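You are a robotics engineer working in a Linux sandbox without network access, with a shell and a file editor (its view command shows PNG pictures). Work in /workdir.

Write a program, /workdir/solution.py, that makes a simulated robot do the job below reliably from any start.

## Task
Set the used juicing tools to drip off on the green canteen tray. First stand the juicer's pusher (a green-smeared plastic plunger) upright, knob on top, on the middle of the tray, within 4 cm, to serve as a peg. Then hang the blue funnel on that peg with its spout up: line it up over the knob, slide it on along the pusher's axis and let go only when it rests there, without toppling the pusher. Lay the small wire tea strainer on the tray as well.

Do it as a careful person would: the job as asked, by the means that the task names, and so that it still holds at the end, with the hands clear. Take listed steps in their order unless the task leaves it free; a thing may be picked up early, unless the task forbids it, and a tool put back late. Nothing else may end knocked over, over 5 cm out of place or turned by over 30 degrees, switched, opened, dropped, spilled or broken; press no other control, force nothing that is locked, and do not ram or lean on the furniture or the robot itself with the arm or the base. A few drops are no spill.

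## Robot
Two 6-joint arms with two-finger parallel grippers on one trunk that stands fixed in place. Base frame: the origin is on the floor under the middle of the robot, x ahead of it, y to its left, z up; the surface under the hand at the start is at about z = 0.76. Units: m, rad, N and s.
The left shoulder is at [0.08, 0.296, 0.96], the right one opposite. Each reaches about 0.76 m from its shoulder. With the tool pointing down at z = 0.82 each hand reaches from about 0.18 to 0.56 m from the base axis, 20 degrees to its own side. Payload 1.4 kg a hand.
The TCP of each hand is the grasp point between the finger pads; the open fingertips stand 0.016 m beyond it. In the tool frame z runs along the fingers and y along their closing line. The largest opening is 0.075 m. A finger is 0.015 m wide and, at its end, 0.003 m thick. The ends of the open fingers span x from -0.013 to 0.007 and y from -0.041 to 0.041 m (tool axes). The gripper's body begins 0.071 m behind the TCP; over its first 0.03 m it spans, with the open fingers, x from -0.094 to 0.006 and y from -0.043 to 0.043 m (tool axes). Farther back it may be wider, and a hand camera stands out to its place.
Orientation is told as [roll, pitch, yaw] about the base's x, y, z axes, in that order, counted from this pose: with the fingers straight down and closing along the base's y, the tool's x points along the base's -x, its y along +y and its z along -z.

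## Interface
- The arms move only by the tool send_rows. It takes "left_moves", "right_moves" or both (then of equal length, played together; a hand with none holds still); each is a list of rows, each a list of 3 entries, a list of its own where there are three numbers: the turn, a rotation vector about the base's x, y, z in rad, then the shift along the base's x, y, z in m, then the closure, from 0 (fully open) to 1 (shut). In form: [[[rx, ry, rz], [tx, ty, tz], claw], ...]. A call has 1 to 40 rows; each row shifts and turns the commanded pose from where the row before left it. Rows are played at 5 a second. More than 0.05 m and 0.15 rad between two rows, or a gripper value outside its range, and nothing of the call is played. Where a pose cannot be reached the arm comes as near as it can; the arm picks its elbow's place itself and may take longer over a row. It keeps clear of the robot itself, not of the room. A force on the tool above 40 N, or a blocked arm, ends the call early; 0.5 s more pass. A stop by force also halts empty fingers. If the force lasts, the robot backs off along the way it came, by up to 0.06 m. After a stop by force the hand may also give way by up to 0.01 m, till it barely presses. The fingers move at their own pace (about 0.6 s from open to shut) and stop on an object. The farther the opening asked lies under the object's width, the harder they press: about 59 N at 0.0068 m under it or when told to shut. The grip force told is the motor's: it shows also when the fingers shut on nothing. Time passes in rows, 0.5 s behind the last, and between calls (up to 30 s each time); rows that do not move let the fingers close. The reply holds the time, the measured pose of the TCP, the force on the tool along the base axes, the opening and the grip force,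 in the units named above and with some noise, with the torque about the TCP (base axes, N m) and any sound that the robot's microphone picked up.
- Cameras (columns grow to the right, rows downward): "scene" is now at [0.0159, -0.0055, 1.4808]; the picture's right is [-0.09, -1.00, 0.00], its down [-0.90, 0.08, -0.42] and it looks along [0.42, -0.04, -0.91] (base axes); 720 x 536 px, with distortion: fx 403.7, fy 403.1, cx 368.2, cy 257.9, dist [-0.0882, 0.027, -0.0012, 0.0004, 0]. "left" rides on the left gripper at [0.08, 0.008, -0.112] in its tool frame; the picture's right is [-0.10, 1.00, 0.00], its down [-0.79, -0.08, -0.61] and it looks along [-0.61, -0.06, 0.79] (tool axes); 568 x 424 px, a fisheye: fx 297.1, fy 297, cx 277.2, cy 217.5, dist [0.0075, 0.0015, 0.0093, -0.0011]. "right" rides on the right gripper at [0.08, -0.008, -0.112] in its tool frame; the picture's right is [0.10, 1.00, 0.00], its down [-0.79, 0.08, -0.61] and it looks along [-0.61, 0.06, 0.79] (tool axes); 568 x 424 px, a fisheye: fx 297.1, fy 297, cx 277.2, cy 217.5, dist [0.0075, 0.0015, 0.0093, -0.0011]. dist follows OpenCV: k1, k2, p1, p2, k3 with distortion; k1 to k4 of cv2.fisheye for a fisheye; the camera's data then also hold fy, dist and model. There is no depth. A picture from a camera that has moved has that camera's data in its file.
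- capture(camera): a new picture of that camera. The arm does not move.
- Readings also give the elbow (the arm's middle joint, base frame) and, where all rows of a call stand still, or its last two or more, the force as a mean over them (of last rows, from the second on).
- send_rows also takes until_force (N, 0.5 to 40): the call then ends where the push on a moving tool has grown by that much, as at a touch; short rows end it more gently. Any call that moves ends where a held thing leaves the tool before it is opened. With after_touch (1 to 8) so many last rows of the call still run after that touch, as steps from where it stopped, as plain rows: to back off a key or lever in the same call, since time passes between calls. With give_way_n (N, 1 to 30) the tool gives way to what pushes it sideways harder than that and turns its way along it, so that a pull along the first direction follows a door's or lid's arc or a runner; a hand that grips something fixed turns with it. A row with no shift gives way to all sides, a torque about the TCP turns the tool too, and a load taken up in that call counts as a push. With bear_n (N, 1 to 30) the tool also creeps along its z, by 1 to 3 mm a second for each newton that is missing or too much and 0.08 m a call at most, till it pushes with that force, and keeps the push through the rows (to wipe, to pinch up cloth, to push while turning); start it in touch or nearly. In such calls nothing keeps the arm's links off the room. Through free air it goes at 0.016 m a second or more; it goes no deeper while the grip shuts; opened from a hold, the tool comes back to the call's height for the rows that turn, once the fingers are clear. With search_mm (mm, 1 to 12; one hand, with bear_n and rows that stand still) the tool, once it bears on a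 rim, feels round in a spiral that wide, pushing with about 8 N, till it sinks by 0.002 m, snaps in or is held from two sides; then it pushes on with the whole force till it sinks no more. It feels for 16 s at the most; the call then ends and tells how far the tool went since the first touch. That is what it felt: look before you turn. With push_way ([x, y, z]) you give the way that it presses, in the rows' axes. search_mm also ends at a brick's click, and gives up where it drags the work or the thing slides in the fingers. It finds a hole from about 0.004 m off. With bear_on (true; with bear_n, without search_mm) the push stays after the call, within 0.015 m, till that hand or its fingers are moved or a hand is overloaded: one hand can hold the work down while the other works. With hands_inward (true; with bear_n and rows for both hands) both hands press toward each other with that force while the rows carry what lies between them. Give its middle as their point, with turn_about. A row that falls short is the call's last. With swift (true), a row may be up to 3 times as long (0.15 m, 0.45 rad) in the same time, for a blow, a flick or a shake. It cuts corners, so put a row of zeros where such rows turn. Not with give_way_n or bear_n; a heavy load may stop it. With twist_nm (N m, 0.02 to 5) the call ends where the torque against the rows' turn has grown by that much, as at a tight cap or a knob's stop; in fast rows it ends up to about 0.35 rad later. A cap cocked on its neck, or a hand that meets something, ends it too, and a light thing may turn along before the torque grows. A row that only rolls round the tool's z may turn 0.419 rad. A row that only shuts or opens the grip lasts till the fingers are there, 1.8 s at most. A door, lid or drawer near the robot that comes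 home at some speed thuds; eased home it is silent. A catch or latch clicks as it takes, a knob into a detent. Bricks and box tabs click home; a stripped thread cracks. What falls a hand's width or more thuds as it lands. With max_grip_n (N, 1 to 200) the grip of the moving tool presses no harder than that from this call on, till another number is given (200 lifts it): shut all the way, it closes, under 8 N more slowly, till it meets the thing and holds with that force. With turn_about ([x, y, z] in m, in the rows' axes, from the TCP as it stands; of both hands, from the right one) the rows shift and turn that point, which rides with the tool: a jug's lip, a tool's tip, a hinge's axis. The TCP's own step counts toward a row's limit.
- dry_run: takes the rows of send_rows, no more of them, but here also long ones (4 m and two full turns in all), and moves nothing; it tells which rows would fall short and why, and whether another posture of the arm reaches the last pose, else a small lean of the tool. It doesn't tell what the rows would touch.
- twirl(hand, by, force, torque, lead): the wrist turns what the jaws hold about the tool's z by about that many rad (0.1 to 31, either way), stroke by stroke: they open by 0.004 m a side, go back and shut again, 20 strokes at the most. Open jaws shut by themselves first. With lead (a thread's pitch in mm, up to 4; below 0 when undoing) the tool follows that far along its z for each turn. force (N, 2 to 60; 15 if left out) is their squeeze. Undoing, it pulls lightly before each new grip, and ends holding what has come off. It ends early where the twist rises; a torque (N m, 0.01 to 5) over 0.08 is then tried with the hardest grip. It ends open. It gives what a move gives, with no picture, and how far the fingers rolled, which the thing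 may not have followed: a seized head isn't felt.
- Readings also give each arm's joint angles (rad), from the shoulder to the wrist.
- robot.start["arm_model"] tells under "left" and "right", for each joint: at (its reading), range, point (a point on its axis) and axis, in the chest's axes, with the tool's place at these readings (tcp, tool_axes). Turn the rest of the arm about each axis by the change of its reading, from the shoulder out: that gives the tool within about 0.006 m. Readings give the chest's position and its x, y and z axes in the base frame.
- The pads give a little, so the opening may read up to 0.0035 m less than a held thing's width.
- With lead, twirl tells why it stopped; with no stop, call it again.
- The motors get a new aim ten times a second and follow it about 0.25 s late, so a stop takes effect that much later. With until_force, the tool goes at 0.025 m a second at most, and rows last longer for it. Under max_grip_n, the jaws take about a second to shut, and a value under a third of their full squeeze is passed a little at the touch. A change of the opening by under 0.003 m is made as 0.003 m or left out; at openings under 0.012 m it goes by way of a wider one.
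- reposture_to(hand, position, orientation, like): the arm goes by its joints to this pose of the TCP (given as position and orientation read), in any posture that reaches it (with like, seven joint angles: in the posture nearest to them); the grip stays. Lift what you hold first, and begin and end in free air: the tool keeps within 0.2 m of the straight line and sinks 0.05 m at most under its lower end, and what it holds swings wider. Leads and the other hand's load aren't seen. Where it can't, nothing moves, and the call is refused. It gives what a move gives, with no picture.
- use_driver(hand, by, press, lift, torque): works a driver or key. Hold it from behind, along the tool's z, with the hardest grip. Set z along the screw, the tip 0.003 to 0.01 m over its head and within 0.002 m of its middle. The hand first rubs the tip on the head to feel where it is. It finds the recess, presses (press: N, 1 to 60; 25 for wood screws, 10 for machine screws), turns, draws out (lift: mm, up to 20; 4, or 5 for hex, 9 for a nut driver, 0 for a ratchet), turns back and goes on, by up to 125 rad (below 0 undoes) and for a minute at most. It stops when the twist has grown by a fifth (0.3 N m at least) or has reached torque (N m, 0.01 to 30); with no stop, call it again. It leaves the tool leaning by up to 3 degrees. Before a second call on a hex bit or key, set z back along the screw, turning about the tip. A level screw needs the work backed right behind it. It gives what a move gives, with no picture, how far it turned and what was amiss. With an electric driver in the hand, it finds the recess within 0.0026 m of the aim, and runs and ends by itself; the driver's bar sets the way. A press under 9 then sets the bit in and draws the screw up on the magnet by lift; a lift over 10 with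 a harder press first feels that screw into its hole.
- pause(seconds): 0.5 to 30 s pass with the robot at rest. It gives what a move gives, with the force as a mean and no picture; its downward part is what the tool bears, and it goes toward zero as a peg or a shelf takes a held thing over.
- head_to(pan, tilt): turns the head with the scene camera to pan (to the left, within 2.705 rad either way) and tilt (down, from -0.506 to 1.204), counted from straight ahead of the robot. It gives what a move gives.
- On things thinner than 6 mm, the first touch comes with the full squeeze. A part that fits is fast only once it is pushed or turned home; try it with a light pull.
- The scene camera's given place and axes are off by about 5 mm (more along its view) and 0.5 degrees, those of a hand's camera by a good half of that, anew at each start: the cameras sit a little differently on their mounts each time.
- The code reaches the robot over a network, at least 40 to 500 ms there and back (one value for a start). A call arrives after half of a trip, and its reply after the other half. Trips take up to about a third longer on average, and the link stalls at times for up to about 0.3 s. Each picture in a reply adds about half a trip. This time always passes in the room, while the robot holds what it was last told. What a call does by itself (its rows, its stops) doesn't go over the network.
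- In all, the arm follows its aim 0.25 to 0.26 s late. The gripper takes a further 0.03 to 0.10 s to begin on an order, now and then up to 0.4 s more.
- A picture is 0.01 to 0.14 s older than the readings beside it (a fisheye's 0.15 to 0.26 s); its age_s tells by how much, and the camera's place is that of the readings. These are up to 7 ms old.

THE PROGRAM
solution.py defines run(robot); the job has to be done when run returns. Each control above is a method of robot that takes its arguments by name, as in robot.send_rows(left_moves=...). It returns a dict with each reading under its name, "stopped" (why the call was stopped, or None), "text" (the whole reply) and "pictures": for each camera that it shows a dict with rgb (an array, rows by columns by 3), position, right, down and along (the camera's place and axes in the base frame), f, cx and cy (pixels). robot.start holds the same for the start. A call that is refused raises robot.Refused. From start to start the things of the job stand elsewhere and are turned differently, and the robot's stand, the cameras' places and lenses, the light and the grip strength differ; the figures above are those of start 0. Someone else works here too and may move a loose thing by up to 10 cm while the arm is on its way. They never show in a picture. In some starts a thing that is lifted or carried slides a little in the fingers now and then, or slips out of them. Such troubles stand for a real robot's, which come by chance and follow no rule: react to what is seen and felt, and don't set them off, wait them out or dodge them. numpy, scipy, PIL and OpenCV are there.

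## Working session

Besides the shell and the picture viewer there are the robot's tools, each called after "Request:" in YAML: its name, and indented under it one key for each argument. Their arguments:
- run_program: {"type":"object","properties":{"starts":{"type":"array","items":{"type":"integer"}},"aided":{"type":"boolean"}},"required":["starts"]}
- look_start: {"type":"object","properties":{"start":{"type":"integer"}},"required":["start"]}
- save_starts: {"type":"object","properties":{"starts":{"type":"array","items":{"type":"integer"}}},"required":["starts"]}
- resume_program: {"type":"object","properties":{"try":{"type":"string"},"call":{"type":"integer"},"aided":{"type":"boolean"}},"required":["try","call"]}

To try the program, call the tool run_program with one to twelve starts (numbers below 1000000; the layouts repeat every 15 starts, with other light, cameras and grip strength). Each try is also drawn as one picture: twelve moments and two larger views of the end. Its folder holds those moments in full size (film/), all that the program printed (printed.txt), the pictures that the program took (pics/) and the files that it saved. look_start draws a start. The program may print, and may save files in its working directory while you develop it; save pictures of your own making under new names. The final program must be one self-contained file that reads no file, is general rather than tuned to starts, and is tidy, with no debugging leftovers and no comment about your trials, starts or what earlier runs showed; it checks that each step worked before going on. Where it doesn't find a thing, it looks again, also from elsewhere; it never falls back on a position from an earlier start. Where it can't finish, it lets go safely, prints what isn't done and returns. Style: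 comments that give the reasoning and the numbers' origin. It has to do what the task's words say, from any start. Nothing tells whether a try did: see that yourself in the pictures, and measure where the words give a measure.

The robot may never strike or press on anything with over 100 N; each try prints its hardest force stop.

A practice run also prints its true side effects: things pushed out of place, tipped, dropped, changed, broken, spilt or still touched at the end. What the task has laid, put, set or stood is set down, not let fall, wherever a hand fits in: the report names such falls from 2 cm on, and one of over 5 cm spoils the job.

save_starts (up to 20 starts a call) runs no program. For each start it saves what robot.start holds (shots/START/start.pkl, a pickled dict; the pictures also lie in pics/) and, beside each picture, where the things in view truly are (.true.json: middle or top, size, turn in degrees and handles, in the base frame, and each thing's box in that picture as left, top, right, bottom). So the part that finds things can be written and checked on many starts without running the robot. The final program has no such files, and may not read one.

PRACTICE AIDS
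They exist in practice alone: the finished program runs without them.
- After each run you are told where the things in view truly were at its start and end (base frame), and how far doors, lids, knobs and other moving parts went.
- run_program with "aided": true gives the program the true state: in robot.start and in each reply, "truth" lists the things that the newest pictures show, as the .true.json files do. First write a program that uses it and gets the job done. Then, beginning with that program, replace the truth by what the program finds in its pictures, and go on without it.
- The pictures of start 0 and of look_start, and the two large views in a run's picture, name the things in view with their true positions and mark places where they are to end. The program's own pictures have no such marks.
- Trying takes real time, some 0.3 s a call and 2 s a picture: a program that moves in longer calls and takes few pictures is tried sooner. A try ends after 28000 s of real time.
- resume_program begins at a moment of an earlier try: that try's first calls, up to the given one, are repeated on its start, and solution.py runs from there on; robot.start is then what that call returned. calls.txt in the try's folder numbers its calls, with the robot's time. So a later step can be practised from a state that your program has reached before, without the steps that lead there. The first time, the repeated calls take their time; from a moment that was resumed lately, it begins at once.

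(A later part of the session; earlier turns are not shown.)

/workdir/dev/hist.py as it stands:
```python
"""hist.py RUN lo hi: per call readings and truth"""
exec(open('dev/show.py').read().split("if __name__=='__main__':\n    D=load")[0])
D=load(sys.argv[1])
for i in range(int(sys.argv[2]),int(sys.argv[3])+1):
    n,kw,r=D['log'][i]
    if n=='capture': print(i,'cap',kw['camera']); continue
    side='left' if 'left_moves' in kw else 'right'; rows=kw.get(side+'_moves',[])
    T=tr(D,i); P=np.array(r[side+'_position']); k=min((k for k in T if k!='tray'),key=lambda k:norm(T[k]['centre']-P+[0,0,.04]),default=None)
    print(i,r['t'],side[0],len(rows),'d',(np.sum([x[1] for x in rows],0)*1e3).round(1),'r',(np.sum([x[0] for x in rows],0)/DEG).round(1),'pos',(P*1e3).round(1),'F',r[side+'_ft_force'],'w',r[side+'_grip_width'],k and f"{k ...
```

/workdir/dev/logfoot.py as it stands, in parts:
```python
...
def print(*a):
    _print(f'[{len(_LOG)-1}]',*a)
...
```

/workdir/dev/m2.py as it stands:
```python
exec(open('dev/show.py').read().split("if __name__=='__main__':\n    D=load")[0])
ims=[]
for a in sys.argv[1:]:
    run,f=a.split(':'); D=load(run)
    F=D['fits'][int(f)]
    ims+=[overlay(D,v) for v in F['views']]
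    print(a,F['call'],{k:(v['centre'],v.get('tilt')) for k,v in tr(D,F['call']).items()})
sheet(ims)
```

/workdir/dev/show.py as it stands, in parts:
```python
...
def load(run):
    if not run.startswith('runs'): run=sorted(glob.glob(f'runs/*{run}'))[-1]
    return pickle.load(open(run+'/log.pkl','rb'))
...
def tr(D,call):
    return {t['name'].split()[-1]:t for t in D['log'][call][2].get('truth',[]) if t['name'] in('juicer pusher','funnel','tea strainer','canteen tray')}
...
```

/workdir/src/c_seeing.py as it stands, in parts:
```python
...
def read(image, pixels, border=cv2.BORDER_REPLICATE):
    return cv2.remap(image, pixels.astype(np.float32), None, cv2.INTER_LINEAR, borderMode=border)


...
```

Request:
run_program:
  starts: [55,56,57,58,59,60,61,62]
  aided: true

```text
start 55: the program ran to its end; ended at 437 s after 255 calls; force stops 0; side effects: none; picture: runs/011_start55/film.png
truly, at the start (base frame, m): juicer pusher middle [0.676, 0.242, 0.833], turned -171.0 degrees; serving tray top [0.414, -0.087, 0.764], turned 91.0 degrees; funnel middle [0.42, 0.22, 0.822], turned -90.0 degrees; tea strainer middle [0.289, 0.249, 0.784], turned -91.0 degrees; pulp lump middle [0.408, 0.401, 0.795], turned 160.0 degrees; canteen tray middle [0.414, -0.087, 0.771], turned 91.0 degrees; pulp lump middle [0.409, 0.4, 0.779], turned -39.0 degrees; pulp lump middle [0.405, 0.421, 0.792], turned 99.0 degrees; pulp box middle [0.406, 0.417, 0.805], turned -90.0 degrees; right juicer latch middle [0.489, 0.333, 0.89], turned to 0.0 degrees (shut 0.0, open 28.0); pulp lump middle [0.408, 0.429, 0.78], turned -89.0 degrees; pulp lump middle [0.437, 0.429, 0.797], turned -149.0 degrees; pulp lump middle [0.437, 0.433, 0.782], turned 10.0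 degrees; juicer lid middle [0.512, 0.417, 0.947], turned -90.0 degrees; sealer drawer middle [0.366, -0.462, 0.822], slid to 0.0 (shut 0.0, open 0.125); cup sealer middle [0.402, -0.457, 0.97], turned -90.0 degrees
truly, at the end (base frame, m): juicer pusher middle [0.417, -0.088, 0.837], turned 163.0 degrees; serving tray top [0.414, -0.087, 0.764], turned 91.0 degrees; funnel middle [0.413, -0.097, 0.914], turned -107.0 degrees; tea strainer middle [0.378, 0.04, 0.788], turned -149.0 degrees; film roll middle [0.406, -0.462, 1.152], turned to -0.0 degrees (shut 0.0, open 360.0); juicer lid middle [0.512, 0.417, 0.947], turned -90.0 degrees; sealer plate middle [0.391, -0.462, 0.944], slid to -0.0 (shut 0.0, open 0.026); cup sealer middle [0.402, -0.457, 0.97], turned -90.0 degrees; right juicer latch middle [0.489, 0.333, 0.89], turned to 0.0 degrees (shut 0.0, open 28.0); pulp lump middle [0.408, 0.401, 0.795], turned 160.0 degrees; sealer power switch middle [0.336, -0.547, 1.006], turned to -10.0 degrees (shut -10.0, open 10.0); pulp box middle [0.406, 0.417, 0.805], turned -90.0 degrees; pulp lump middle [0.405, 0.421, 0.792], turned 99.0 degrees; left juicer latch middle [0.489, 0.501, 0.89], turned to 0.0 degrees (shut 0.0, open 28.0); pulp lump middle [0.409, 0.4, 0.779], turned -39.0 degrees; juicer strainer middle [0.54, 0.411, 0.889], turned -90.0 degrees
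truly, parts that move: right juicer latch turns from 0 (shut) to 28 (open) degrees: 0 at the start, 0 to 0 on the way, 0 at the end; sealer drawer slides from 0 (shut) to 125 (open) mm: 0 at the start, 0 to 0 on the way, 0 at the end; left juicer latch turns from 0 (shut) to 28 (open) degrees: 0 at the start, 0 to 0 on the way, 0 at the end; film roll turns from 0 (shut) to 360 (open) degrees: -0 at the start, -0 to -0 on the way, -0 at the end; sealer power switch turns from -10 (shut) to 10 (open) degrees: -10 at the start, -10 to -10 on the way, -10 at the end; sealer plate slides from 0 (shut) to 26 (open) mm: -0 at the start, -0 to -0 on the way, -0 at the end; tool drawer slides from 0 (shut) to 340 (open) mm: 0 at the start, 0 to 0 on the way, 0 at the end; sealer lever turns from 0 (shut) to 60 (open) degrees: -0 at the start, -0 to -0 on the way, -0 at the end
[33] Could not stand the pusher on the middle of the tray yet: EMULATED SLIP carry 0.07
[109] Could not hang the funnel on the pusher yet: EMULATED SLIP carry 0.49
[190] Could not lay the strainer on the tray yet: EMULATED SLIP lift 0.68
[255] Done: all three tools are on the tray.

start 56: the program ran to its end; ended at 544 s after 297 calls; force stops 0; side effects: none; picture: runs/011_start56/film.png
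truly, at the start (base frame, m): juicer pusher middle [0.651, 0.155, 0.833], turned 98.0 degrees; serving tray top [0.44, -0.14, 0.764], turned -90.0 degrees; funnel middle [0.463, 0.191, 0.822], turned 12.0 degrees; tea strainer middle [0.3, 0.21, 0.784], turned -90.0 degrees; pulp box middle [0.406, 0.367, 0.805], turned -90.0 degrees; right juicer latch middle [0.489, 0.283, 0.89], turned to 0.0 degrees (shut 0.0, open 28.0); pulp lump middle [0.408, 0.379, 0.78], turned -89.0 degrees; canteen tray middle [0.44, -0.14, 0.771], turned -90.0 degrees; sealer drawer middle [0.366, -0.512, 0.822], slid to 0.0 (shut 0.0, open 0.125); cup sealer middle [0.402, -0.507, 0.97], turned -90.0 degrees; juicer lid middle [0.512, 0.367, 0.947], turned -90.0 degrees; juicer middle [0.534, 0.367, 0.835], turned -90.0 degrees; juicer strainer middle [0.54, 0.361, 0.889], turned -90.0 degrees; tool drawer middle [0.438, 0.2, 0.647], slid to 0.0 (shut 0.0, open 0.34); film roll middle [0.406, -0.512, 1.152], turned to -0.0 degrees (shut 0.0, open 360.0); plastic cup middle [0.541, 0.504, 0.823], turned 110.0 degrees
truly, at the end (base frame, m): juicer pusher middle [0.453, -0.137, 0.837], turned 115.0 degrees; serving tray top [0.44, -0.14, 0.764], turned -90.0 degrees; funnel middle [0.453, -0.147, 0.914], turned -82.0 degrees; tea strainer middle [0.407, 0.012, 0.788], turned -167.0 degrees; juicer lid middle [0.512, 0.367, 0.947], turned -90.0 degrees; right juicer latch middle [0.489, 0.283, 0.89], turned to 0.0 degrees (shut 0.0, open 28.0); left juicer latch middle [0.489, 0.451, 0.89], turned to 0.0 degrees (shut 0.0, open 28.0); pulp lump middle [0.408, 0.351, 0.795], turned 160.0 degrees; pulp lump middle [0.405, 0.371, 0.792], turned 99.0 degrees; pulp box middle [0.406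, 0.367, 0.805], turned -90.0 degrees; pulp lump middle [0.408, 0.379, 0.78], turned -89.0 degrees; pulp lump middle [0.409, 0.35, 0.779], turned -39.0 degrees; film roll middle [0.406, -0.512, 1.152], turned to -0.0 degrees (shut 0.0, open 360.0); sealer plate middle [0.391, -0.512, 0.944], slid to -0.0 (shut 0.0, open 0.026); cup sealer middle [0.402, -0.507, 0.97], turned -90.0 degrees; juicer strainer middle [0.54, 0.361, 0.889], turned -90.0 degrees
truly, parts that move: right juicer latch turns from 0 (shut) to 28 (open) degrees: 0 at the start, 0 to 0 on the way, 0 at the end; sealer drawer slides from 0 (shut) to 125 (open) mm: 0 at the start, 0 to 0 on the way, 0 at the end; tool drawer slides from 0 (shut) to 340 (open) mm: 0 at the start, 0 to 0 on the way, 0 at the end; film roll turns from 0 (shut) to 360 (open) degrees: -0 at the start, -0 to -0 on the way, -0 at the end; left juicer latch turns from 0 (shut) to 28 (open) degrees: 0 at the start, 0 to 0 on the way, 0 at the end; sealer power switch turns from -10 (shut) to 10 (open) degrees: -10 at the start, -10 to -10 on the way, -10 at the end; sealer plate slides from 0 (shut) to 26 (open) mm: -0 at the start, -0 to -0 on the way, -0 at the end; golden syrup bottle flip lid turns from 0 (shut) to 150 (open) degrees: -0 at the start, -0 to -0 on the way, -0 at the end
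[30] Could not stand the pusher on the middle of the tray yet: EMULATED SLIP down 0.88
[148] Could not hang the funnel on the pusher yet: EMULATED SLIP lift 0.15
[229] Could not lay the strainer on the tray yet: EMULATED SLIP carry 0.61
[297] Done: all three tools are on the tray.

start 57: the program ran to its end; ended at 849 s after 499 calls; force stops 0; side effects: none; picture: runs/011_start57/film.png
truly, at the start (base frame, m): juicer pusher middle [0.612, 0.13, 0.833], turned -139.0 degrees; serving tray top [0.49, -0.19, 0.764], turned -90.0 degrees; funnel middle [0.47, 0.12, 0.822], turned -90.0 degrees; tea strainer middle [0.351, 0.199, 0.784], turned -87.0 degrees; pulp lump middle [0.455, 0.321, 0.792], turned 99.0 degrees; pulp lump middle [0.458, 0.301, 0.795], turned 160.0 degrees; pulp box middle [0.456, 0.317, 0.805], turned -90.0 degrees; pulp lump middle [0.459, 0.3, 0.779], turned -39.0 degrees; pulp lump middle [0.458, 0.329, 0.78], turned -89.0 degrees; canteen tray middle [0.49, -0.19, 0.771], turned -90.0 degrees; pulp lump middle [0.487, 0.329, 0.797], turned -149.0 degrees; pulp lump middle [0.488, 0.299, 0.789], turned -108.0 degrees; pulp lump middle [0.487, 0.333, 0.782], turned 10.0 degrees; right juicer latch middle [0.539, 0.233, 0.89], turned to 0.0 degrees (shut 0.0, open 28.0); left juicer latch middle [0.539, 0.401, 0.89], turned to 0.0 degrees (shut 0.0, open 28.0); juicer lid middle [0.562, 0.317, 0.947], turned -90.0 degrees
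truly, at the end (base frame, m): juicer pusher middle [0.477, -0.204, 0.837], turned 161.0 degrees; serving tray top [0.475, -0.191, 0.764], turned -94.0 degrees; funnel middle [0.479, -0.193, 0.914], turned 78.0 degrees; tea strainer middle [0.474, -0.045, 0.788], turned -18.0 degrees; juicer lid middle [0.562, 0.317, 0.947], turned -90.0 degrees; pulp lump middle [0.455, 0.321, 0.792], turned 99.0 degrees; pulp lump middle [0.458, 0.301, 0.795], turned 160.0 degrees; yellow power lead middle [0.495, 0.58, 1.003]; left juicer latch middle [0.539, 0.401, 0.89], turned to 0.0 degrees (shut 0.0, open 28.0); pulp box middle [0.456, 0.317, 0.805], turned -90.0 degrees; pulp lump middle [0.458, 0.329, 0.78], turned -89.0 degrees; pulp lump middle [0.487, 0.329, 0.797], turned -149.0 degrees; right juicer latch middle [0.539, 0.233, 0.89], turned to 0.0 degrees (shut 0.0, open 28.0); pulp lump middle [0.487, 0.333, 0.782], turned 10.0 degrees; juicer strainer middle [0.59, 0.311, 0.889], turned -90.0 degrees; canteen tray middle [0.475, -0.191, 0.771], turned -94.0 degrees
truly, parts that move: right juicer latch turns from 0 (shut) to 28 (open) degrees: 0 at the start, 0 to 0 on the way, 0 at the end; left juicer latch turns from 0 (shut) to 28 (open) degrees: 0 at the start, 0 to 0 on the way, 0 at the end; sealer drawer slides from 0 (shut) to 125 (open) mm: 0 at the start, 0 to 0 on the way, 0 at the end; sealer power switch turns from -10 (shut) to 10 (open) degrees: -10 at the start, -10 to -10 on the way, -10 at the end; film roll turns from 0 (shut) to 360 (open) degrees: -0 at the start, -0 to -0 on the way, -0 at the end; tool drawer slides from 0 (shut) to 340 (open) mm: 0 at the start, 0 to 0 on the way, 0 at the end; sealer plate slides from 0 (shut) to 26 (open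) mm: -0 at the start, -0 to -0 on the way, -0 at the end; golden syrup bottle flip lid turns from 0 (shut) to 150 (open) degrees: -0 at the start, -0 to -0 on the way, -0 at the end
[28] Could not stand the pusher on the middle of the tray yet: EMULATED SLIP carry 0.48
[120] Could not hang the funnel on the pusher yet: EMULATED SLIP carry 0.85
[164] Could not hang the funnel on the pusher yet: something holds the left hand back
[303] Could not lay the strainer on the tray yet: EMULATED SLIP carry 0.73
[329] Could not lay the strainer on the tray yet: something holds the right hand back
[355] Could not lay the strainer on the tray yet: something holds the right hand back
[378] Could not lay the strainer on the tray yet: something holds the left hand back
[386] Could not lay the strainer on the tray yet: neither hand can move the strainer
[409] Could not lay the strainer on the tray yet: something holds the right hand back
[436] Could not lay the strainer on the tray yet: something holds the right hand back
[499] Done: all three tools are on the tray.

start 58: the program ran to its end; ended at 619 s after 416 calls; force stops 0; side effects: none; picture: runs/011_start58/film.png
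truly, at the start (base frame, m): juicer pusher middle [0.619, 0.134, 0.833], turned -117.0 degrees; serving tray top [0.44, -0.14, 0.764], turned -90.0 degrees; funnel middle [0.459, 0.184, 0.822], turned -112.0 degrees; tea strainer middle [0.3, 0.21, 0.784], turned -90.0 degrees; pulp lump middle [0.405, 0.371, 0.792], turned 99.0 degrees; pulp box middle [0.406, 0.367, 0.805], turned -90.0 degrees; right juicer latch middle [0.489, 0.283, 0.89], turned to 0.0 degrees (shut 0.0, open 28.0); pulp lump middle [0.408, 0.379, 0.78], turned -89.0 degrees; canteen tray middle [0.44, -0.14, 0.771], turned -90.0 degrees; sealer drawer middle [0.366, -0.512, 0.822], slid to 0.0 (shut 0.0, open 0.125); cup sealer middle [0.402, -0.507, 0.97], turned -90.0 degrees; juicer lid middle [0.512, 0.367, 0.947], turned -90.0 degrees; juicer middle [0.534, 0.367, 0.835], turned -90.0 degrees; juicer strainer middle [0.54, 0.361, 0.889], turned -90.0 degrees; tool drawer middle [0.438, 0.2, 0.647], slid to 0.0 (shut 0.0, open 0.34); film roll middle [0.406, -0.512, 1.152], turned to -0.0 degrees (shut 0.0, open 360.0)
truly, at the end (base frame, m): juicer pusher middle [0.441, -0.144, 0.837], turned -169.0 degrees; serving tray top [0.44, -0.14, 0.764], turned -90.0 degrees; funnel middle [0.436, -0.134, 0.914], turned 112.0 degrees; tea strainer middle [0.405, -0.017, 0.788], turned -150.0 degrees; juicer lid middle [0.512, 0.367, 0.947], turned -90.0 degrees; right juicer latch middle [0.489, 0.283, 0.89], turned to 0.0 degrees (shut 0.0, open 28.0); left juicer latch middle [0.489, 0.451, 0.89], turned to 0.0 degrees (shut 0.0, open 28.0); pulp lump middle [0.408, 0.351, 0.795], turned 160.0 degrees; pulp lump middle [0.405, 0.371, 0.792], turned 99.0 degrees; pulp box middle [0.406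, 0.367, 0.805], turned -90.0 degrees; pulp lump middle [0.408, 0.379, 0.78], turned -89.0 degrees; film roll middle [0.406, -0.512, 1.152], turned to -0.0 degrees (shut 0.0, open 360.0); yellow power lead middle [0.445, 0.63, 1.003]; juicer strainer middle [0.54, 0.361, 0.889], turned -90.0 degrees; sealer plate middle [0.391, -0.512, 0.944], slid to -0.0 (shut 0.0, open 0.026); cup sealer middle [0.402, -0.507, 0.97], turned -90.0 degrees
truly, parts that move: right juicer latch turns from 0 (shut) to 28 (open) degrees: 0 at the start, 0 to 0 on the way, 0 at the end; sealer drawer slides from 0 (shut) to 125 (open) mm: 0 at the start, 0 to 0 on the way, 0 at the end; tool drawer slides from 0 (shut) to 340 (open) mm: 0 at the start, 0 to 0 on the way, 0 at the end; film roll turns from 0 (shut) to 360 (open) degrees: -0 at the start, -0 to -0 on the way, -0 at the end; left juicer latch turns from 0 (shut) to 28 (open) degrees: 0 at the start, 0 to 0 on the way, 0 at the end; sealer power switch turns from -10 (shut) to 10 (open) degrees: -10 at the start, -10 to -10 on the way, -10 at the end; sealer plate slides from 0 (shut) to 26 (open) mm: -0 at the start, -0 to -0 on the way, -0 at the end
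[31] Could not stand the pusher on the middle of the tray yet: EMULATED SLIP carry 0.34
[107] Could not hang the funnel on the pusher yet: EMULATED SLIP carry 0.79
[218] Could not hang the funnel on the pusher yet: the funnel has swung in the fingers
[345] Could not lay the strainer on the tray yet: EMULATED SLIP lift 0.98
[416] Done: all three tools are on the tray.

start 59: the program ran to its end; ended at 568 s after 284 calls; force stops 0; side effects: funnel tipped; small strainer was dropped, not set down; funnel was dropped, not set down; tea strainer was let fall 9 cm into its place; picture: runs/011_start59/film.png
truly, at the start (base frame, m): juicer pusher middle [0.648, 0.19, 0.833], turned 89.0 degrees; serving tray top [0.39, -0.14, 0.764], turned -90.0 degrees; funnel middle [0.407, 0.171, 0.822], turned 19.0 degrees; tea strainer middle [0.229, 0.336, 0.784], turned 93.0 degrees; canteen tray middle [0.39, -0.14, 0.771], turned -90.0 degrees; pulp lump middle [0.355, 0.371, 0.792], turned 99.0 degrees; pulp box middle [0.356, 0.367, 0.805], turned -90.0 degrees; cup sealer middle [0.352, -0.507, 0.97], turned -90.0 degrees; left juicer latch middle [0.439, 0.451, 0.89], turned to 0.0 degrees (shut 0.0, open 28.0); pulp lump middle [0.358, 0.351, 0.795], turned 160.0 degrees; sealer drawer middle [0.316, -0.512, 0.822], slid to 0.0 (shut 0.0, open 0.125); yellow power lead middle [0.395, 0.63, 1.003]; plastic cup middle [0.491, 0.504, 0.823], turned 110.0 degrees; juicer lid middle [0.462, 0.367, 0.947], turned -90.0 degrees; juicer middle [0.484, 0.367, 0.835], turned -90.0 degrees; juicer strainer middle [0.49, 0.361, 0.889], turned -90.0 degrees
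truly, at the end (base frame, m): juicer pusher middle [0.39, -0.149, 0.837], turned 47.0 degrees; serving tray top [0.39, -0.14, 0.764], turned -90.0 degrees; funnel middle [0.504, -0.128, 0.801], turned -81.0 degrees; tea strainer middle [0.207, 0.271, 0.783], turned 79.0 degrees; pulp lump middle [0.358, 0.351, 0.795], turned 160.0 degrees; pulp lump middle [0.355, 0.371, 0.792], turned 99.0 degrees; pulp box middle [0.356, 0.367, 0.805], turned -90.0 degrees; juicer lid middle [0.462, 0.367, 0.947], turned -90.0 degrees; right juicer latch middle [0.439, 0.283, 0.89], turned to 0.0 degrees (shut 0.0, open 28.0); pulp lump middle [0.359, 0.35, 0.779], turned -39.0 degrees; pulp lump middle [0.358, 0.379, 0.78], turned -89.0 degrees; pulp lump middle [0.388, 0.349, 0.789], turned -108.0 degrees; left juicer latch middle [0.439, 0.451, 0.89], turned to 0.0 degrees (shut 0.0, open 28.0); film roll middle [0.356, -0.512, 1.152], turned to -0.0 degrees (shut 0.0, open 360.0); pulp lump middle [0.387, 0.383, 0.782], turned 10.0 degrees; cup sealer middle [0.352, -0.507, 0.97], turned -90.0 degrees
truly, parts that move: left juicer latch turns from 0 (shut) to 28 (open) degrees: 0 at the start, 0 to 0 on the way, 0 at the end; sealer drawer slides from 0 (shut) to 125 (open) mm: 0 at the start, 0 to 0 on the way, 0 at the end; right juicer latch turns from 0 (shut) to 28 (open) degrees: 0 at the start, 0 to 0 on the way, 0 at the end; film roll turns from 0 (shut) to 360 (open) degrees: -0 at the start, -0 to -0 on the way, -0 at the end; sealer plate slides from 0 (shut) to 26 (open) mm: -0 at the start, -0 to -0 on the way, -0 at the end; sealer power switch turns from -10 (shut) to 10 (open) degrees: -10 at the start, -10 to -10 on the way, -10 at the end; tool drawer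 slides from 0 (shut) to 340 (open) mm: 0 at the start, 0 to 0 on the way, 0 at the end; golden syrup bottle flip lid turns from 0 (shut) to 150 (open) degrees: -0 at the start, -0 to -0 on the way, -0 at the end
[35] Could not stand the pusher on the middle of the tray yet: EMULATED SLIP lift 0.83
[120] Could not hang the funnel on the pusher yet: EMULATED SLIP carry 0.93
[126] Could not hang the funnel on the pusher yet: neither hand can move the funnel
[132] Could not hang the funnel on the pusher yet: neither hand can move the funnel
[140] Could not hang the funnel on the pusher yet: neither hand can move the funnel
[148] Could not hang the funnel on the pusher yet: neither hand can move the funnel
[154] Could not hang the funnel on the pusher yet: neither hand can move the funnel
[162] Could not hang the funnel on the pusher yet: neither hand can move the funnel
[170] Could not hang the funnel on the pusher yet: neither hand can move the funnel
[194] Could not lay the strainer on the tray yet: EMULATED SLIP carry 0.18
[205] Could not lay the strainer on the tray yet: the strainer is not where it was
[216] Could not lay the strainer on the tray yet: the strainer is not where it was
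[224] Could not lay the strainer on the tray yet: neither hand can move the strainer
[237] Could not lay the strainer on the tray yet: the strainer is not where it was
[248] Could not lay the strainer on the tray yet: the strainer is not where it was
[261] Could not lay the strainer on the tray yet: the strainer is not where it was
[276] Could not lay the strainer on the tray yet: something holds the right hand back
[284] Not done: hang the funnel on the pusher; lay the strainer on the tray

start 60: the program ran to its end; ended at 640 s after 356 calls; force stops 0; side effects: funnel was dropped, not set down; picture: runs/011_start60/film.png
truly, at the start (base frame, m): juicer pusher middle [0.542, 0.148, 0.833], turned -156.0 degrees; serving tray top [0.39, -0.14, 0.764], turned -90.0 degrees; funnel middle [0.37, 0.17, 0.822], turned -90.0 degrees; tea strainer middle [0.243, 0.203, 0.784], turned 95.0 degrees; right juicer latch middle [0.439, 0.283, 0.89], turned to 0.0 degrees (shut 0.0, open 28.0); juicer strainer middle [0.49, 0.361, 0.889], turned -90.0 degrees; juicer lid middle [0.462, 0.367, 0.947], turned -90.0 degrees; juicer middle [0.484, 0.367, 0.835], turned -90.0 degrees; juicer cord middle [0.632, 0.269, 0.775]; canteen tray middle [0.39, -0.14, 0.771], turned -90.0 degrees; pulp lump middle [0.358, 0.351, 0.795], turned 160.0 degrees; pulp box middle [0.356, 0.367, 0.805], turned -90.0 degrees; cup sealer middle [0.352, -0.507, 0.97], turned -90.0 degrees; sealer drawer middle [0.316, -0.512, 0.822], slid to 0.0 (shut 0.0, open 0.125); pulp lump middle [0.355, 0.371, 0.792], turned 99.0 degrees; plastic cup middle [0.635, 0.014, 0.884], turned 75.0 degrees
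truly, at the end (base frame, m): juicer pusher middle [0.369, -0.145, 0.837], turned 138.0 degrees; serving tray top [0.357, -0.139, 0.764], turned -101.0 degrees; funnel middle [0.377, -0.138, 0.913], turned 38.0 degrees; tea strainer middle [0.351, -0.016, 0.788], turned 4.0 degrees; juicer lid middle [0.462, 0.367, 0.947], turned -90.0 degrees; right juicer latch middle [0.439, 0.283, 0.89], turned to 0.0 degrees (shut 0.0, open 28.0); left juicer latch middle [0.439, 0.451, 0.89], turned to 0.0 degrees (shut 0.0, open 28.0); juicer strainer middle [0.49, 0.361, 0.889], turned -90.0 degrees; pulp lump middle [0.358, 0.351, 0.795], turned 160.0 degrees; pulp box middle [0.356, 0.367, 0.805], turned -90.0 degrees; pulp lump middle [0.355, 0.371, 0.792], turned 99.0 degrees; pulp lump middle [0.358, 0.379, 0.78], turned -89.0 degrees; yellow power lead middle [0.395, 0.63, 1.003]; film roll middle [0.356, -0.512, 1.152], turned to -0.0 degrees (shut 0.0, open 360.0); juicer middle [0.484, 0.367, 0.835], turned -90.0 degrees; canteen tray middle [0.357, -0.139, 0.771], turned -101.0 degrees
truly, parts that move: right juicer latch turns from 0 (shut) to 28 (open) degrees: 0 at the start, 0 to 0 on the way, 0 at the end; sealer drawer slides from 0 (shut) to 125 (open) mm: 0 at the start, 0 to 0 on the way, 0 at the end; film roll turns from 0 (shut) to 360 (open) degrees: -0 at the start, -0 to -0 on the way, -0 at the end; left juicer latch turns from 0 (shut) to 28 (open) degrees: 0 at the start, 0 to 0 on the way, 0 at the end; sealer plate slides from 0 (shut) to 26 (open) mm: -0 at the start, -0 to -0 on the way, -0 at the end; sealer power switch turns from -10 (shut) to 10 (open) degrees: -10 at the start, -10 to -10 on the way, -10 at the end; tool drawer slides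 from 0 (shut) to 340 (open) mm: 0 at the start, 0 to 0 on the way, 0 at the end; golden syrup bottle flip lid turns from 0 (shut) to 150 (open) degrees: -0 at the start, -0 to -0 on the way, -0 at the end
[30] Could not stand the pusher on the middle of the tray yet: EMULATED SLIP carry 0.90
[118] Could not hang the funnel on the pusher yet: EMULATED SLIP carry 0.96
[186] Could not lay the strainer on the tray yet: the strainer is not where it was
[215] Could not lay the strainer on the tray yet: EMULATED SLIP carry 0.40
[235] Could not lay the strainer on the tray yet: something holds the left hand back
[257] Could not lay the strainer on the tray yet: something holds the left hand back
[279] Could not lay the strainer on the tray yet: something holds the left hand back
[356] Done: all three tools are on the tray.

start 61: the program ran to its end; ended at 470 s after 286 calls; force stops 0; side effects: small strainer was dropped, not set down; tea strainer was let fall 6 cm into its place; picture: runs/011_start61/film.png
truly, at the start (base frame, m): juicer pusher middle [0.694, 0.216, 0.833], turned 151.0 degrees; serving tray top [0.44, -0.09, 0.764], turned -90.0 degrees; funnel middle [0.413, 0.222, 0.822], turned -90.0 degrees; tea strainer middle [0.299, 0.314, 0.784], turned -84.0 degrees; pulp lump middle [0.408, 0.401, 0.795], turned 160.0 degrees; pulp lump middle [0.409, 0.4, 0.779], turned -39.0 degrees; pulp lump middle [0.405, 0.421, 0.792], turned 99.0 degrees; pulp box middle [0.406, 0.417, 0.805], turned -90.0 degrees; right juicer latch middle [0.489, 0.333, 0.89], turned to 0.0 degrees (shut 0.0, open 28.0); canteen tray middle [0.44, -0.09, 0.771], turned -90.0 degrees; pulp lump middle [0.408, 0.429, 0.78], turned -89.0 degrees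; pulp lump middle [0.437, 0.429, 0.797], turned -149.0 degrees; pulp lump middle [0.437, 0.433, 0.782], turned 10.0 degrees; juicer lid middle [0.512, 0.417, 0.947], turned -90.0 degrees; sealer drawer middle [0.366, -0.462, 0.822], slid to 0.0 (shut 0.0, open 0.125); cup sealer middle [0.402, -0.457, 0.97], turned -90.0 degrees
truly, at the end (base frame, m): juicer pusher middle [0.459, -0.09, 0.837], turned -157.0 degrees; serving tray top [0.458, -0.088, 0.764], turned -95.0 degrees; funnel middle [0.462, -0.098, 0.915], turned -65.0 degrees; tea strainer middle [0.38, 0.114, 0.793], turned -109.0 degrees; film roll middle [0.406, -0.462, 1.152], turned to -0.0 degrees (shut 0.0, open 360.0); pulp lump middle [0.408, 0.401, 0.795], turned 160.0 degrees; pulp lump middle [0.405, 0.421, 0.792], turned 99.0 degrees; sealer plate middle [0.391, -0.462, 0.944], slid to -0.0 (shut 0.0, open 0.026); cup sealer middle [0.402, -0.457, 0.97], turned -90.0 degrees; right juicer latch middle [0.489, 0.333, 0.89], turned to 0.0 degrees (shut 0.0, open 28.0); pulp box middle [0.406, 0.417, 0.805], turned -90.0 degrees; pulp lump middle [0.409, 0.4, 0.779], turned -39.0 degrees; juicer lid middle [0.512, 0.417, 0.947], turned -90.0 degrees; pulp lump middle [0.438, 0.399, 0.789], turned -108.0 degrees; sealer power switch middle [0.336, -0.547, 1.006], turned to -10.0 degrees (shut -10.0, open 10.0); left juicer latch middle [0.489, 0.501, 0.89], turned to 0.0 degrees (shut 0.0, open 28.0)
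truly, parts that move: right juicer latch turns from 0 (shut) to 28 (open) degrees: 0 at the start, 0 to 0 on the way, 0 at the end; sealer drawer slides from 0 (shut) to 125 (open) mm: 0 at the start, 0 to 0 on the way, 0 at the end; left juicer latch turns from 0 (shut) to 28 (open) degrees: 0 at the start, 0 to 0 on the way, 0 at the end; film roll turns from 0 (shut) to 360 (open) degrees: -0 at the start, -0 to -0 on the way, -0 at the end; sealer power switch turns from -10 (shut) to 10 (open) degrees: -10 at the start, -10 to -10 on the way, -10 at the end; sealer plate slides from 0 (shut) to 26 (open) mm: -0 at the start, -0 to -0 on the way, -0 at the end; tool drawer slides from 0 (shut) to 340 (open) mm: 0 at the start, 0 to 0 on the way, 0 at the end; golden syrup bottle flip lid turns from 0 (shut) to 150 (open) degrees: -0 at the start, -0 to -0 on the way, -0 at the end
[32] Could not stand the pusher on the middle of the tray yet: EMULATED SLIP carry 0.61
[57] Could not stand the pusher on the middle of the tray yet: something holds the left hand back
[68] Could not stand the pusher on the middle of the tray yet: the pusher is not where it was
[144] Could not hang the funnel on the pusher yet: EMULATED SLIP carry 0.55
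[230] Could not lay the strainer on the tray yet: EMULATED SLIP carry 0.68
[236] Could not lay the strainer on the tray yet: neither hand can move the strainer
[242] Could not lay the strainer on the tray yet: neither hand can move the strainer
[250] Could not lay the strainer on the tray yet: neither hand can move the strainer
[258] Could not lay the strainer on the tray yet: neither hand can move the strainer
[264] Could not lay the strainer on the tray yet: neither hand can move the strainer
[272] Could not lay the strainer on the tray yet: neither hand can move the strainer
[280] Could not lay the strainer on the tray yet: neither hand can move the strainer
[286] Not done: lay the strainer on the tray

start 62: the program ran to its end; ended at 466 s after 309 calls; force stops 0; side effects: none; picture: runs/011_start62/film.png
truly, at the start (base frame, m): juicer pusher middle [0.652, 0.178, 0.833], turned 76.0 degrees; serving tray top [0.49, -0.14, 0.764], turned -90.0 degrees; funnel middle [0.491, 0.176, 0.822], turned -33.0 degrees; tea strainer middle [0.338, 0.186, 0.784], turned 98.0 degrees; pulp lump middle [0.458, 0.351, 0.795], turned 160.0 degrees; pulp lump middle [0.455, 0.371, 0.792], turned 99.0 degrees; pulp lump middle [0.459, 0.35, 0.779], turned -39.0 degrees; pulp box middle [0.456, 0.367, 0.805], turned -90.0 degrees; pulp lump middle [0.488, 0.349, 0.789], turned -108.0 degrees; pulp lump middle [0.487, 0.379, 0.797], turned -149.0 degrees; canteen tray middle [0.49, -0.14, 0.771], turned -90.0 degrees; sealer drawer middle [0.416, -0.512, 0.822], slid to 0.0 (shut 0.0, open 0.125); pulp lump middle [0.487, 0.383, 0.782], turned 10.0 degrees; sealer plate middle [0.441, -0.512, 0.944], slid to -0.0 (shut 0.0, open 0.026); right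 juicer latch middle [0.539, 0.283, 0.89], turned to 0.0 degrees (shut 0.0, open 28.0); cup sealer middle [0.452, -0.507, 0.97], turned -90.0 degrees
truly, at the end (base frame, m): juicer pusher middle [0.493, -0.138, 0.837], turned 106.0 degrees; serving tray top [0.49, -0.14, 0.764], turned -90.0 degrees; funnel middle [0.5, -0.145, 0.914], turned -37.0 degrees; tea strainer middle [0.46, 0.005, 0.788], turned -166.0 degrees; juicer lid middle [0.562, 0.367, 0.947], turned -90.0 degrees; pulp lump middle [0.458, 0.351, 0.795], turned 160.0 degrees; pulp lump middle [0.455, 0.371, 0.792], turned 99.0 degrees; right juicer latch middle [0.539, 0.283, 0.89], turned to 0.0 degrees (shut 0.0, open 28.0); pulp box middle [0.456, 0.367, 0.805], turned -90.0 degrees; film roll middle [0.456, -0.512, 1.152], turned to -0.0 degrees (shut 0.0, open 360.0); pulp lump middle [0.459, 0.35, 0.779], turned -39.0 degrees; pulp lump middle [0.458, 0.379, 0.78], turned -89.0 degrees; left juicer latch middle [0.539, 0.451, 0.89], turned to 0.0 degrees (shut 0.0, open 28.0); sealer plate middle [0.441, -0.512, 0.944], slid to -0.0 (shut 0.0, open 0.026); pulp lump middle [0.487, 0.379, 0.797], turned -149.0 degrees; cup sealer middle [0.452, -0.507, 0.97], turned -90.0 degrees
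truly, parts that move: sealer drawer slides from 0 (shut) to 125 (open) mm: 0 at the start, 0 to 0 on the way, 0 at the end; sealer plate slides from 0 (shut) to 26 (open) mm: -0 at the start, -0 to -0 on the way, -0 at the end; right juicer latch turns from 0 (shut) to 28 (open) degrees: 0 at the start, 0 to 0 on the way, 0 at the end; film roll turns from 0 (shut) to 360 (open) degrees: -0 at the start, -0 to -0 on the way, -0 at the end; left juicer latch turns from 0 (shut) to 28 (open) degrees: 0 at the start, 0 to 0 on the way, 0 at the end; sealer power switch turns from -10 (shut) to 10 (open) degrees: -10 at the start, -10 to -10 on the way, -10 at the end; tool drawer slides from 0 (shut) to 340 (open) mm: 0 at the start, 0 to 0 on the way, 0 at the end
[32] Could not stand the pusher on the middle of the tray yet: EMULATED SLIP lift 0.85
[162] Could not hang the funnel on the pusher yet: EMULATED SLIP lift 0.58
[173] Could not hang the funnel on the pusher yet: the funnel is not where it was
[246] Could not lay the strainer on the tray yet: EMULATED SLIP lift 0.30
[309] Done: all three tools are on the tray.
```

```bash
cd /workdir && python3 dev/show.py runs/011_start60 ev 216 300 | cut -c1-170 | grep -v "evidence\|route\|match"; python3 dev/hist.py runs/011_start60 223 235 | grep -v cap | cut -c1-170
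```

```text
221 FIT34 survey p[6, -15, 0] f[1, -13, 5] s[8, -10, 12] sup t0.96 p0.42 f0.73 s0.63 | t0.81 p0.8 f0.85 s0.88 | t0.92 p0.41 f0.6 s0.7
221 plan left strainer 0.001 site [0.066 0.    0.023] lean 0 z [ 0.15 -0.01 -0.99] x [-0.62  0.78 -0.1 ] 108
224 FIT35 watch strainer t[1, -9, 0] p[6, -15, 0] f[1, -13, 5] s[3, -8, 12] sup t0.58 s0.67
226 FIT36 watch strainer t[1, -9, 0] p[6, -15, 0] f[1, -13, 5] s[9, -7, 7] sup t0.95 s0.76
228 FIT37 watch strainer t[1, -9, 0] p[6, -15, 0] f[1, -13, 5] s[9, -4, 10] sup t0.99 s0.81
243 FIT38 survey t[5, -7, 0] p[13, -14, 0] f[6, -12, 5] s[13, -8, 11] sup t0.94 p0.08 f0.96 s0.65 | t1.0 p0.6 f0.83 s0.83 | t1.0 p0.2 f0.63 s0.81
243 plan left strainer 0.001 site [0.066 0.    0.023] lean 10 z [ 0.27 -0.16 -0.95] x [-0.57  0.77 -0.29] 108
246 FIT39 watch strainer t[5, -7, 0] p[13, -14, 0] f[6, -12, 5] s[13, -5, 13] sup t0.98 s0.86
248 FIT40 watch strainer t[5, -7, 0] p[13, -14, 0] f[6, -12, 5] s[12, -4, 16] sup t0.95 s0.87
250 FIT41 watch strainer t[5, -7, 0] p[13, -14, 0] f[6, -12, 5] s[13, -5, 14] sup t0.94 s0.82
265 FIT42 survey p[10, -8, 0] f[5, -12, 5] s[14, -6, 11] sup t0.94 p0.42 f0.73 s0.73 | t0.87 p0.46 f0.92 s0.84 | t0.97 p0.48 f0.69 s0.73
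265 plan left strainer 0.002 site [0.066 0.    0.023] lean 20 z [ 0.38 -0.27 -0.89] x [-0.51  0.74 -0.44] 108
268 FIT43 watch strainer t[5, -7, 0] p[10, -8, 0] f[5, -12, 5] s[14, -5, 11] sup t0.96 s0.84
270 FIT44 watch strainer t[5, -7, 0] p[10, -8, 0] f[5, -12, 5] s[14, -5, 11] sup t0.97 p0.02 s0.87
272 FIT45 watch strainer t[5, -7, 0] p[10, -8, 0] f[5, -12, 5] s[13, -5, 12] sup t0.98 s0.86
285 FIT46 survey p[7, -11, 0] f[3, -12, 5] s[13, -8, 11] sup t0.92 p0.28 f0.74 s0.55 | t0.69 p0.75 f0.88 s0.86 | t0.98 p0.42 f0.65 s0.68
285 plan left strainer 0.006 site [0.088 0.    0.018] lean 10 z [ 0.05  0.11 -0.99] x [-0.62  0.78  0.06] 108
288 FIT47 watch strainer t[3, -9, 0] p[7, -11, 0] f[3, -12, 5] s[11, -25, 17] sup t0.42 s0.78
291 FIT48 watch strainer t[3, -9, 0] p[7, -11, 0] f[3, -12, 5] s[10, -15, 14] sup t0.66 s0.73
293 FIT49 watch strainer t[3, -9, 0] p[7, -11, 0] f[3, -12, 5] s[16, -8, 10] sup t0.97 s0.82
300 FIT50 watch strainer t[3, -9, 0] p[7, -11, 0] f[3, -13, 5] s[18, -9, 10] sup t0.99 s0.74
223 412.4 l 3 d [0. 0. 0.] r [0. 0. 0.] pos [332.8  88.5 849.6] F [-2.3, 3.4, 0.6] w 0.044 s[0.316, 0.102, 0.788] 9 
225 415.4 l 6 d [-21.2  -4.7 -22.9] r [ 3.3 -4.5 -1. ] pos [308.7  85.2 824.2] F [2.4, -0.7, -1.2] w 0.044 s[0.316, 0.102, 0.788] 9 
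227 418.4 l 5 d [ 10.6  -6.1 -14.5] r [-4.2 -3.   0.1] pos [320.4  77.4 812.2] F [0.5, -2.0, -1.0] w 0.044 s[0.316, 0.102, 0.788] 9 
229 421.0 l 4 d [  2.7   3.4 -16.8] r [ 1.9 -1.4  0.2] pos [325.   77.4 806.3] F [-0.6, 0.3, 5.6] w 0.044 s[0.316, 0.102, 0.788] 9 
230 422.7 l 4 d [ -2.6   3.2 -11. ] r [1.4 0.1 0.1] pos [324.6  77.1 805.8] F [-3.1, 1.2, 12.6] w 0.044 s[0.316, 0.102, 0.788] 9 
231 424.2 l 4 d [ -2.2   3.5 -10.6] r [0.6 0.9 0.4] pos [324.8  77.3 804.7] F [-5.3, 2.2, 19.0] w 0.0438 s[0.316, 0.102, 0.788] 9 
232 425.9 l 4 d [-2.4  3.3 -9.5] r [0.3 0.6 0.3] pos [325.   77.4 804.2] F [-4.7, 0.1, 25.7] w 0.0438 s[0.316, 0.102, 0.788] 9 
233 427.9 l 6 d [  5.4 -11.6  37.6] r [0. 0. 0.] pos [322.8  78.9 805.8] F [-4.1, 4.0, 1.7] w 0.044 s[0.316, 0.102, 0.788] 9 
234 429.3 l 3 d [0. 0. 0.] r [0. 0. 0.] pos [322.8  78.9 805.8] F [-3.7, 3.2, 1.7] w 0.044 s[0.316, 0.102, 0.788] 9 
235 431.6 l 8 d [-12.2  -3.7  49.4] r [0. 0. 0.] pos [308.8  77.6 844.2] F [0.9, 0.4, -2.2] w 0.044 s[0.316, 0.102, 0.788] 9 
```

```bash
cd /workdir && python3 dev/m2.py runs/011_start60:35 runs/011_start60:37 runs/011_start60:50 >/dev/null; python3 dev/hist.py runs/011_start60 286 308 | grep -v cap | cut -c1-170; python3 - <<'EOF'
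import sys
sys.argv=['x']
exec(open('/workdir/dev/show.py').read().split("if __name__=='__main__':\n    D=load")[0])
for run in ('011_start60','011_start57','011_start61'):
    D=load('runs/'+run); last=None
    for c in range(len(D['log'])):
        t=tr(D,c).get('tray')
        if t and (last is None or norm(np.subtract(t['centre'],last))>.0025):
            print(run,c,D['log'][c][0],t['centre'],t['yaw'],[e for k,e in D['ev'] if c-45<k<=c and e.startswith('plan')][-1:]); last=t['centre']
EOF
```

```text
286 528.4 l 18 d [ 139.  -253.6 -180.9] r [  8.7   7.2 -47.1] pos [352.   73.7 849.7] F [-3.0, 4.4, 0.5] w 0.075 s[0.317, 0.101, 0.789] 9 
287 530.2 l 3 d [0. 0. 0.] r [0. 0. 0.] pos [352.7  73.9 849.9] F [-2.8, 3.5, -0.3] w 0.044 s[0.317, 0.101, 0.789] 9 
289 533.1 l 5 d [-12.6 -13.7 -21.4] r [-0.3  1.5 -0.5] pos [344.   58.2 830.8] F [0.4, 0.6, 1.3] w 0.044 s[0.317, 0.101, 0.789] 9 
290 534.5 l 3 d [-4.3  1.7 -2.2] r [-0.3  0.7  0.2] pos [339.4  60.6 826.4] F [0.9, -1.1, 1.2] w 0.044 s[0.317, 0.101, 0.789] 9 
292 537.6 l 6 d [  4.9  -0.9 -18.7] r [-5.5  5.7  0.9] pos [340.5  60.2 806.7] F [-3.8, 3.9, 0.8] w 0.044 s[0.317, 0.101, 0.789] 9 
294 540.8 l 7 d [  1.5   1.2 -15.8] r [ 6.6 -9.2 -1.7] pos [344.9  56.3 792.9] F [3.4, -2.3, 2.4] w 0.044 s[0.317, 0.101, 0.789] 9 
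295 542.2 l 3 d [-3.7  4.7 -3.1] r [ 1.  -0.5  0.1] pos [344.4  55.7 791.5] F [4.2, -3.7, 2.9] w 0.044 s[0.317, 0.101, 0.789] 9 
296 543.6 l 3 d [-3.2  5.3 -2. ] r [1.2 1.1 0.2] pos [344.3  57.  791.4] F [-1.4, 1.8, 4.3] w 0.044 s[0.317, 0.101, 0.789] 9 
297 545.0 l 3 d [-3.1  4.  -1.8] r [ 1.   0.8 -0. ] pos [344.2  57.3 791.3] F [-0.7, -0.1, 3.9] w 0.044 s[0.317, 0.101, 0.789] 9 
298 546.4 l 3 d [-3.   3.7 -1.7] r [ 0.9  0.8 -0.1] pos [344.   57.2 791.1] F [0.0, -2.0, 4.5] w 0.044 s[0.317, 0.101, 0.789] 9 
299 547.7 l 3 d [-2.8  3.8 -1.5] r [ 0.9  0.7 -0.1] pos [343.9  57.5 790.9] F [-1.1, -2.0, 5.9] w 0.044 s[0.317, 0.101, 0.789] 9 
301 550.1 l 3 d [-2.5  3.3 -1.6] r [0.2 0.9 0.5] pos [343.9  57.8 790.5] F [2.7, -5.0, 6.0] w 0.044 s[0.317, 0.101, 0.789] 9 
302 551.6 l 3 d [-3.2  2.5 -1.2] r [-0.1  0.7  0.1] pos [343.6  58.1 790.2] F [3.4, -5.4, 5.9] w 0.044 s[0.317, 0.101, 0.789] 9 
303 553.0 l 3 d [-2.9  2.1 -0.9] r [ 0.7  0.6 -0.1] pos [343.5  58.3 790. ] F [2.5, -5.4, 6.8] w 0.044 s[0.317, 0.101, 0.789] 9 
304 554.4 l 3 d [-2.8  1.9 -0.6] r [ 0.8  0.5 -0.2] pos [336.1  67.5 788.9] F [2.1, -3.7, 8.0] w 0.0441 s[0.317, 0.101, 0.788] 9 
305 555.7 l 3 d [ 4.6 -7.3  0.9] r [-1.6 -1.1 -0.1] pos [336.2  67.2 789. ] F [0.9, -1.4, 8.1] w 0.0441 s[0.317, 0.101, 0.788] 9 
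306 557.1 l 3 d [ 4.5 -7.   0.8] r [-1.6 -1.1 -0.1] pos [335.5  66.4 789. ] F [-0.5, 0.1, 5.7] w 0.0441 s[0.317, 0.101, 0.788] 9 
307 558.9 l 3 d [0. 0. 0.] r [0. 0. 0.] pos [338.5  68.1 796.4] F [0.8, -1.0, 10.1] w 0.0168 s[0.322, 0.105, 0.789] 8 
308 561.8 l 10 d [-0. -0. 70.] r [0. 0. 0.] pos [324.8  79.7 838.2] F [0.3, -0.4, -1.6] w 0.0168 s[0.308, 0.115, 0.832] 4 
011_start60 0 start [0.39, -0.14, 0.771] -90.0 []
011_start60 274 send_rows [0.394, -0.147, 0.771] -91.0 ['plan left strainer 0.002 site [0.066 0.    0.023] lean 20 z [ 0.38 -0.27 -0.89] x [-0.51  0.74 -0.44] 108']
011_start60 304 send_rows [0.388, -0.136, 0.771] -91.0 ['plan left strainer 0.006 site [0.088 0.    0.018] lean 10 z [ 0.05  0.11 -0.99] x [-0.62  0.78  0.06] 108']
011_start60 307 send_rows [0.357, -0.139, 0.771] -101.0 ['plan left strainer 0.006 site [0.088 0.    0.018] lean 10 z [ 0.05  0.11 -0.99] x [-0.62  0.78  0.06] 108']
011_start57 0 start [0.49, -0.19, 0.771] -90.0 []
011_start57 374 send_rows [0.494, -0.2, 0.771] -91.0 ['plan left strainer 0.0 site [0.066 0.    0.023] lean 20 z [ 0.21 -0.29 -0.93] x [-0.57  0.74 -0.36] 108']
011_start57 456 send_rows [0.486, -0.202, 0.771] -94.0 ['plan left strainer 0.011 site [0.066 0.    0.023] lean 30 z [ 0.31 -0.37 -0.88] x [-0.7   0.54 -0.47] 108']
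011_start57 457 send_rows [0.475, -0.191, 0.771] -94.0 ['plan left strainer 0.011 site [0.066 0.    0.023] lean 30 z [ 0.31 -0.37 -0.88] x [-0.7   0.54 -0.47] 108']
011_start61 0 start [0.44, -0.09, 0.771] -90.0 []
011_start61 46 send_rows [0.449, -0.092, 0.771] -92.0 ['plan left pusher 0.007 site [-0.005  0.006  0.019] lean 95 z [ 0.79 -0.46 -0.4 ] x [ 0.48  0.88 -0.07] 216']
011_start61 53 send_rows [0.458, -0.089, 0.771] -94.0 ['plan left pusher 0.007 site [-0.005  0.006  0.019] lean 95 z [ 0.79 -0.46 -0.4 ] x [ 0.48  0.88 -0.07] 216']
```

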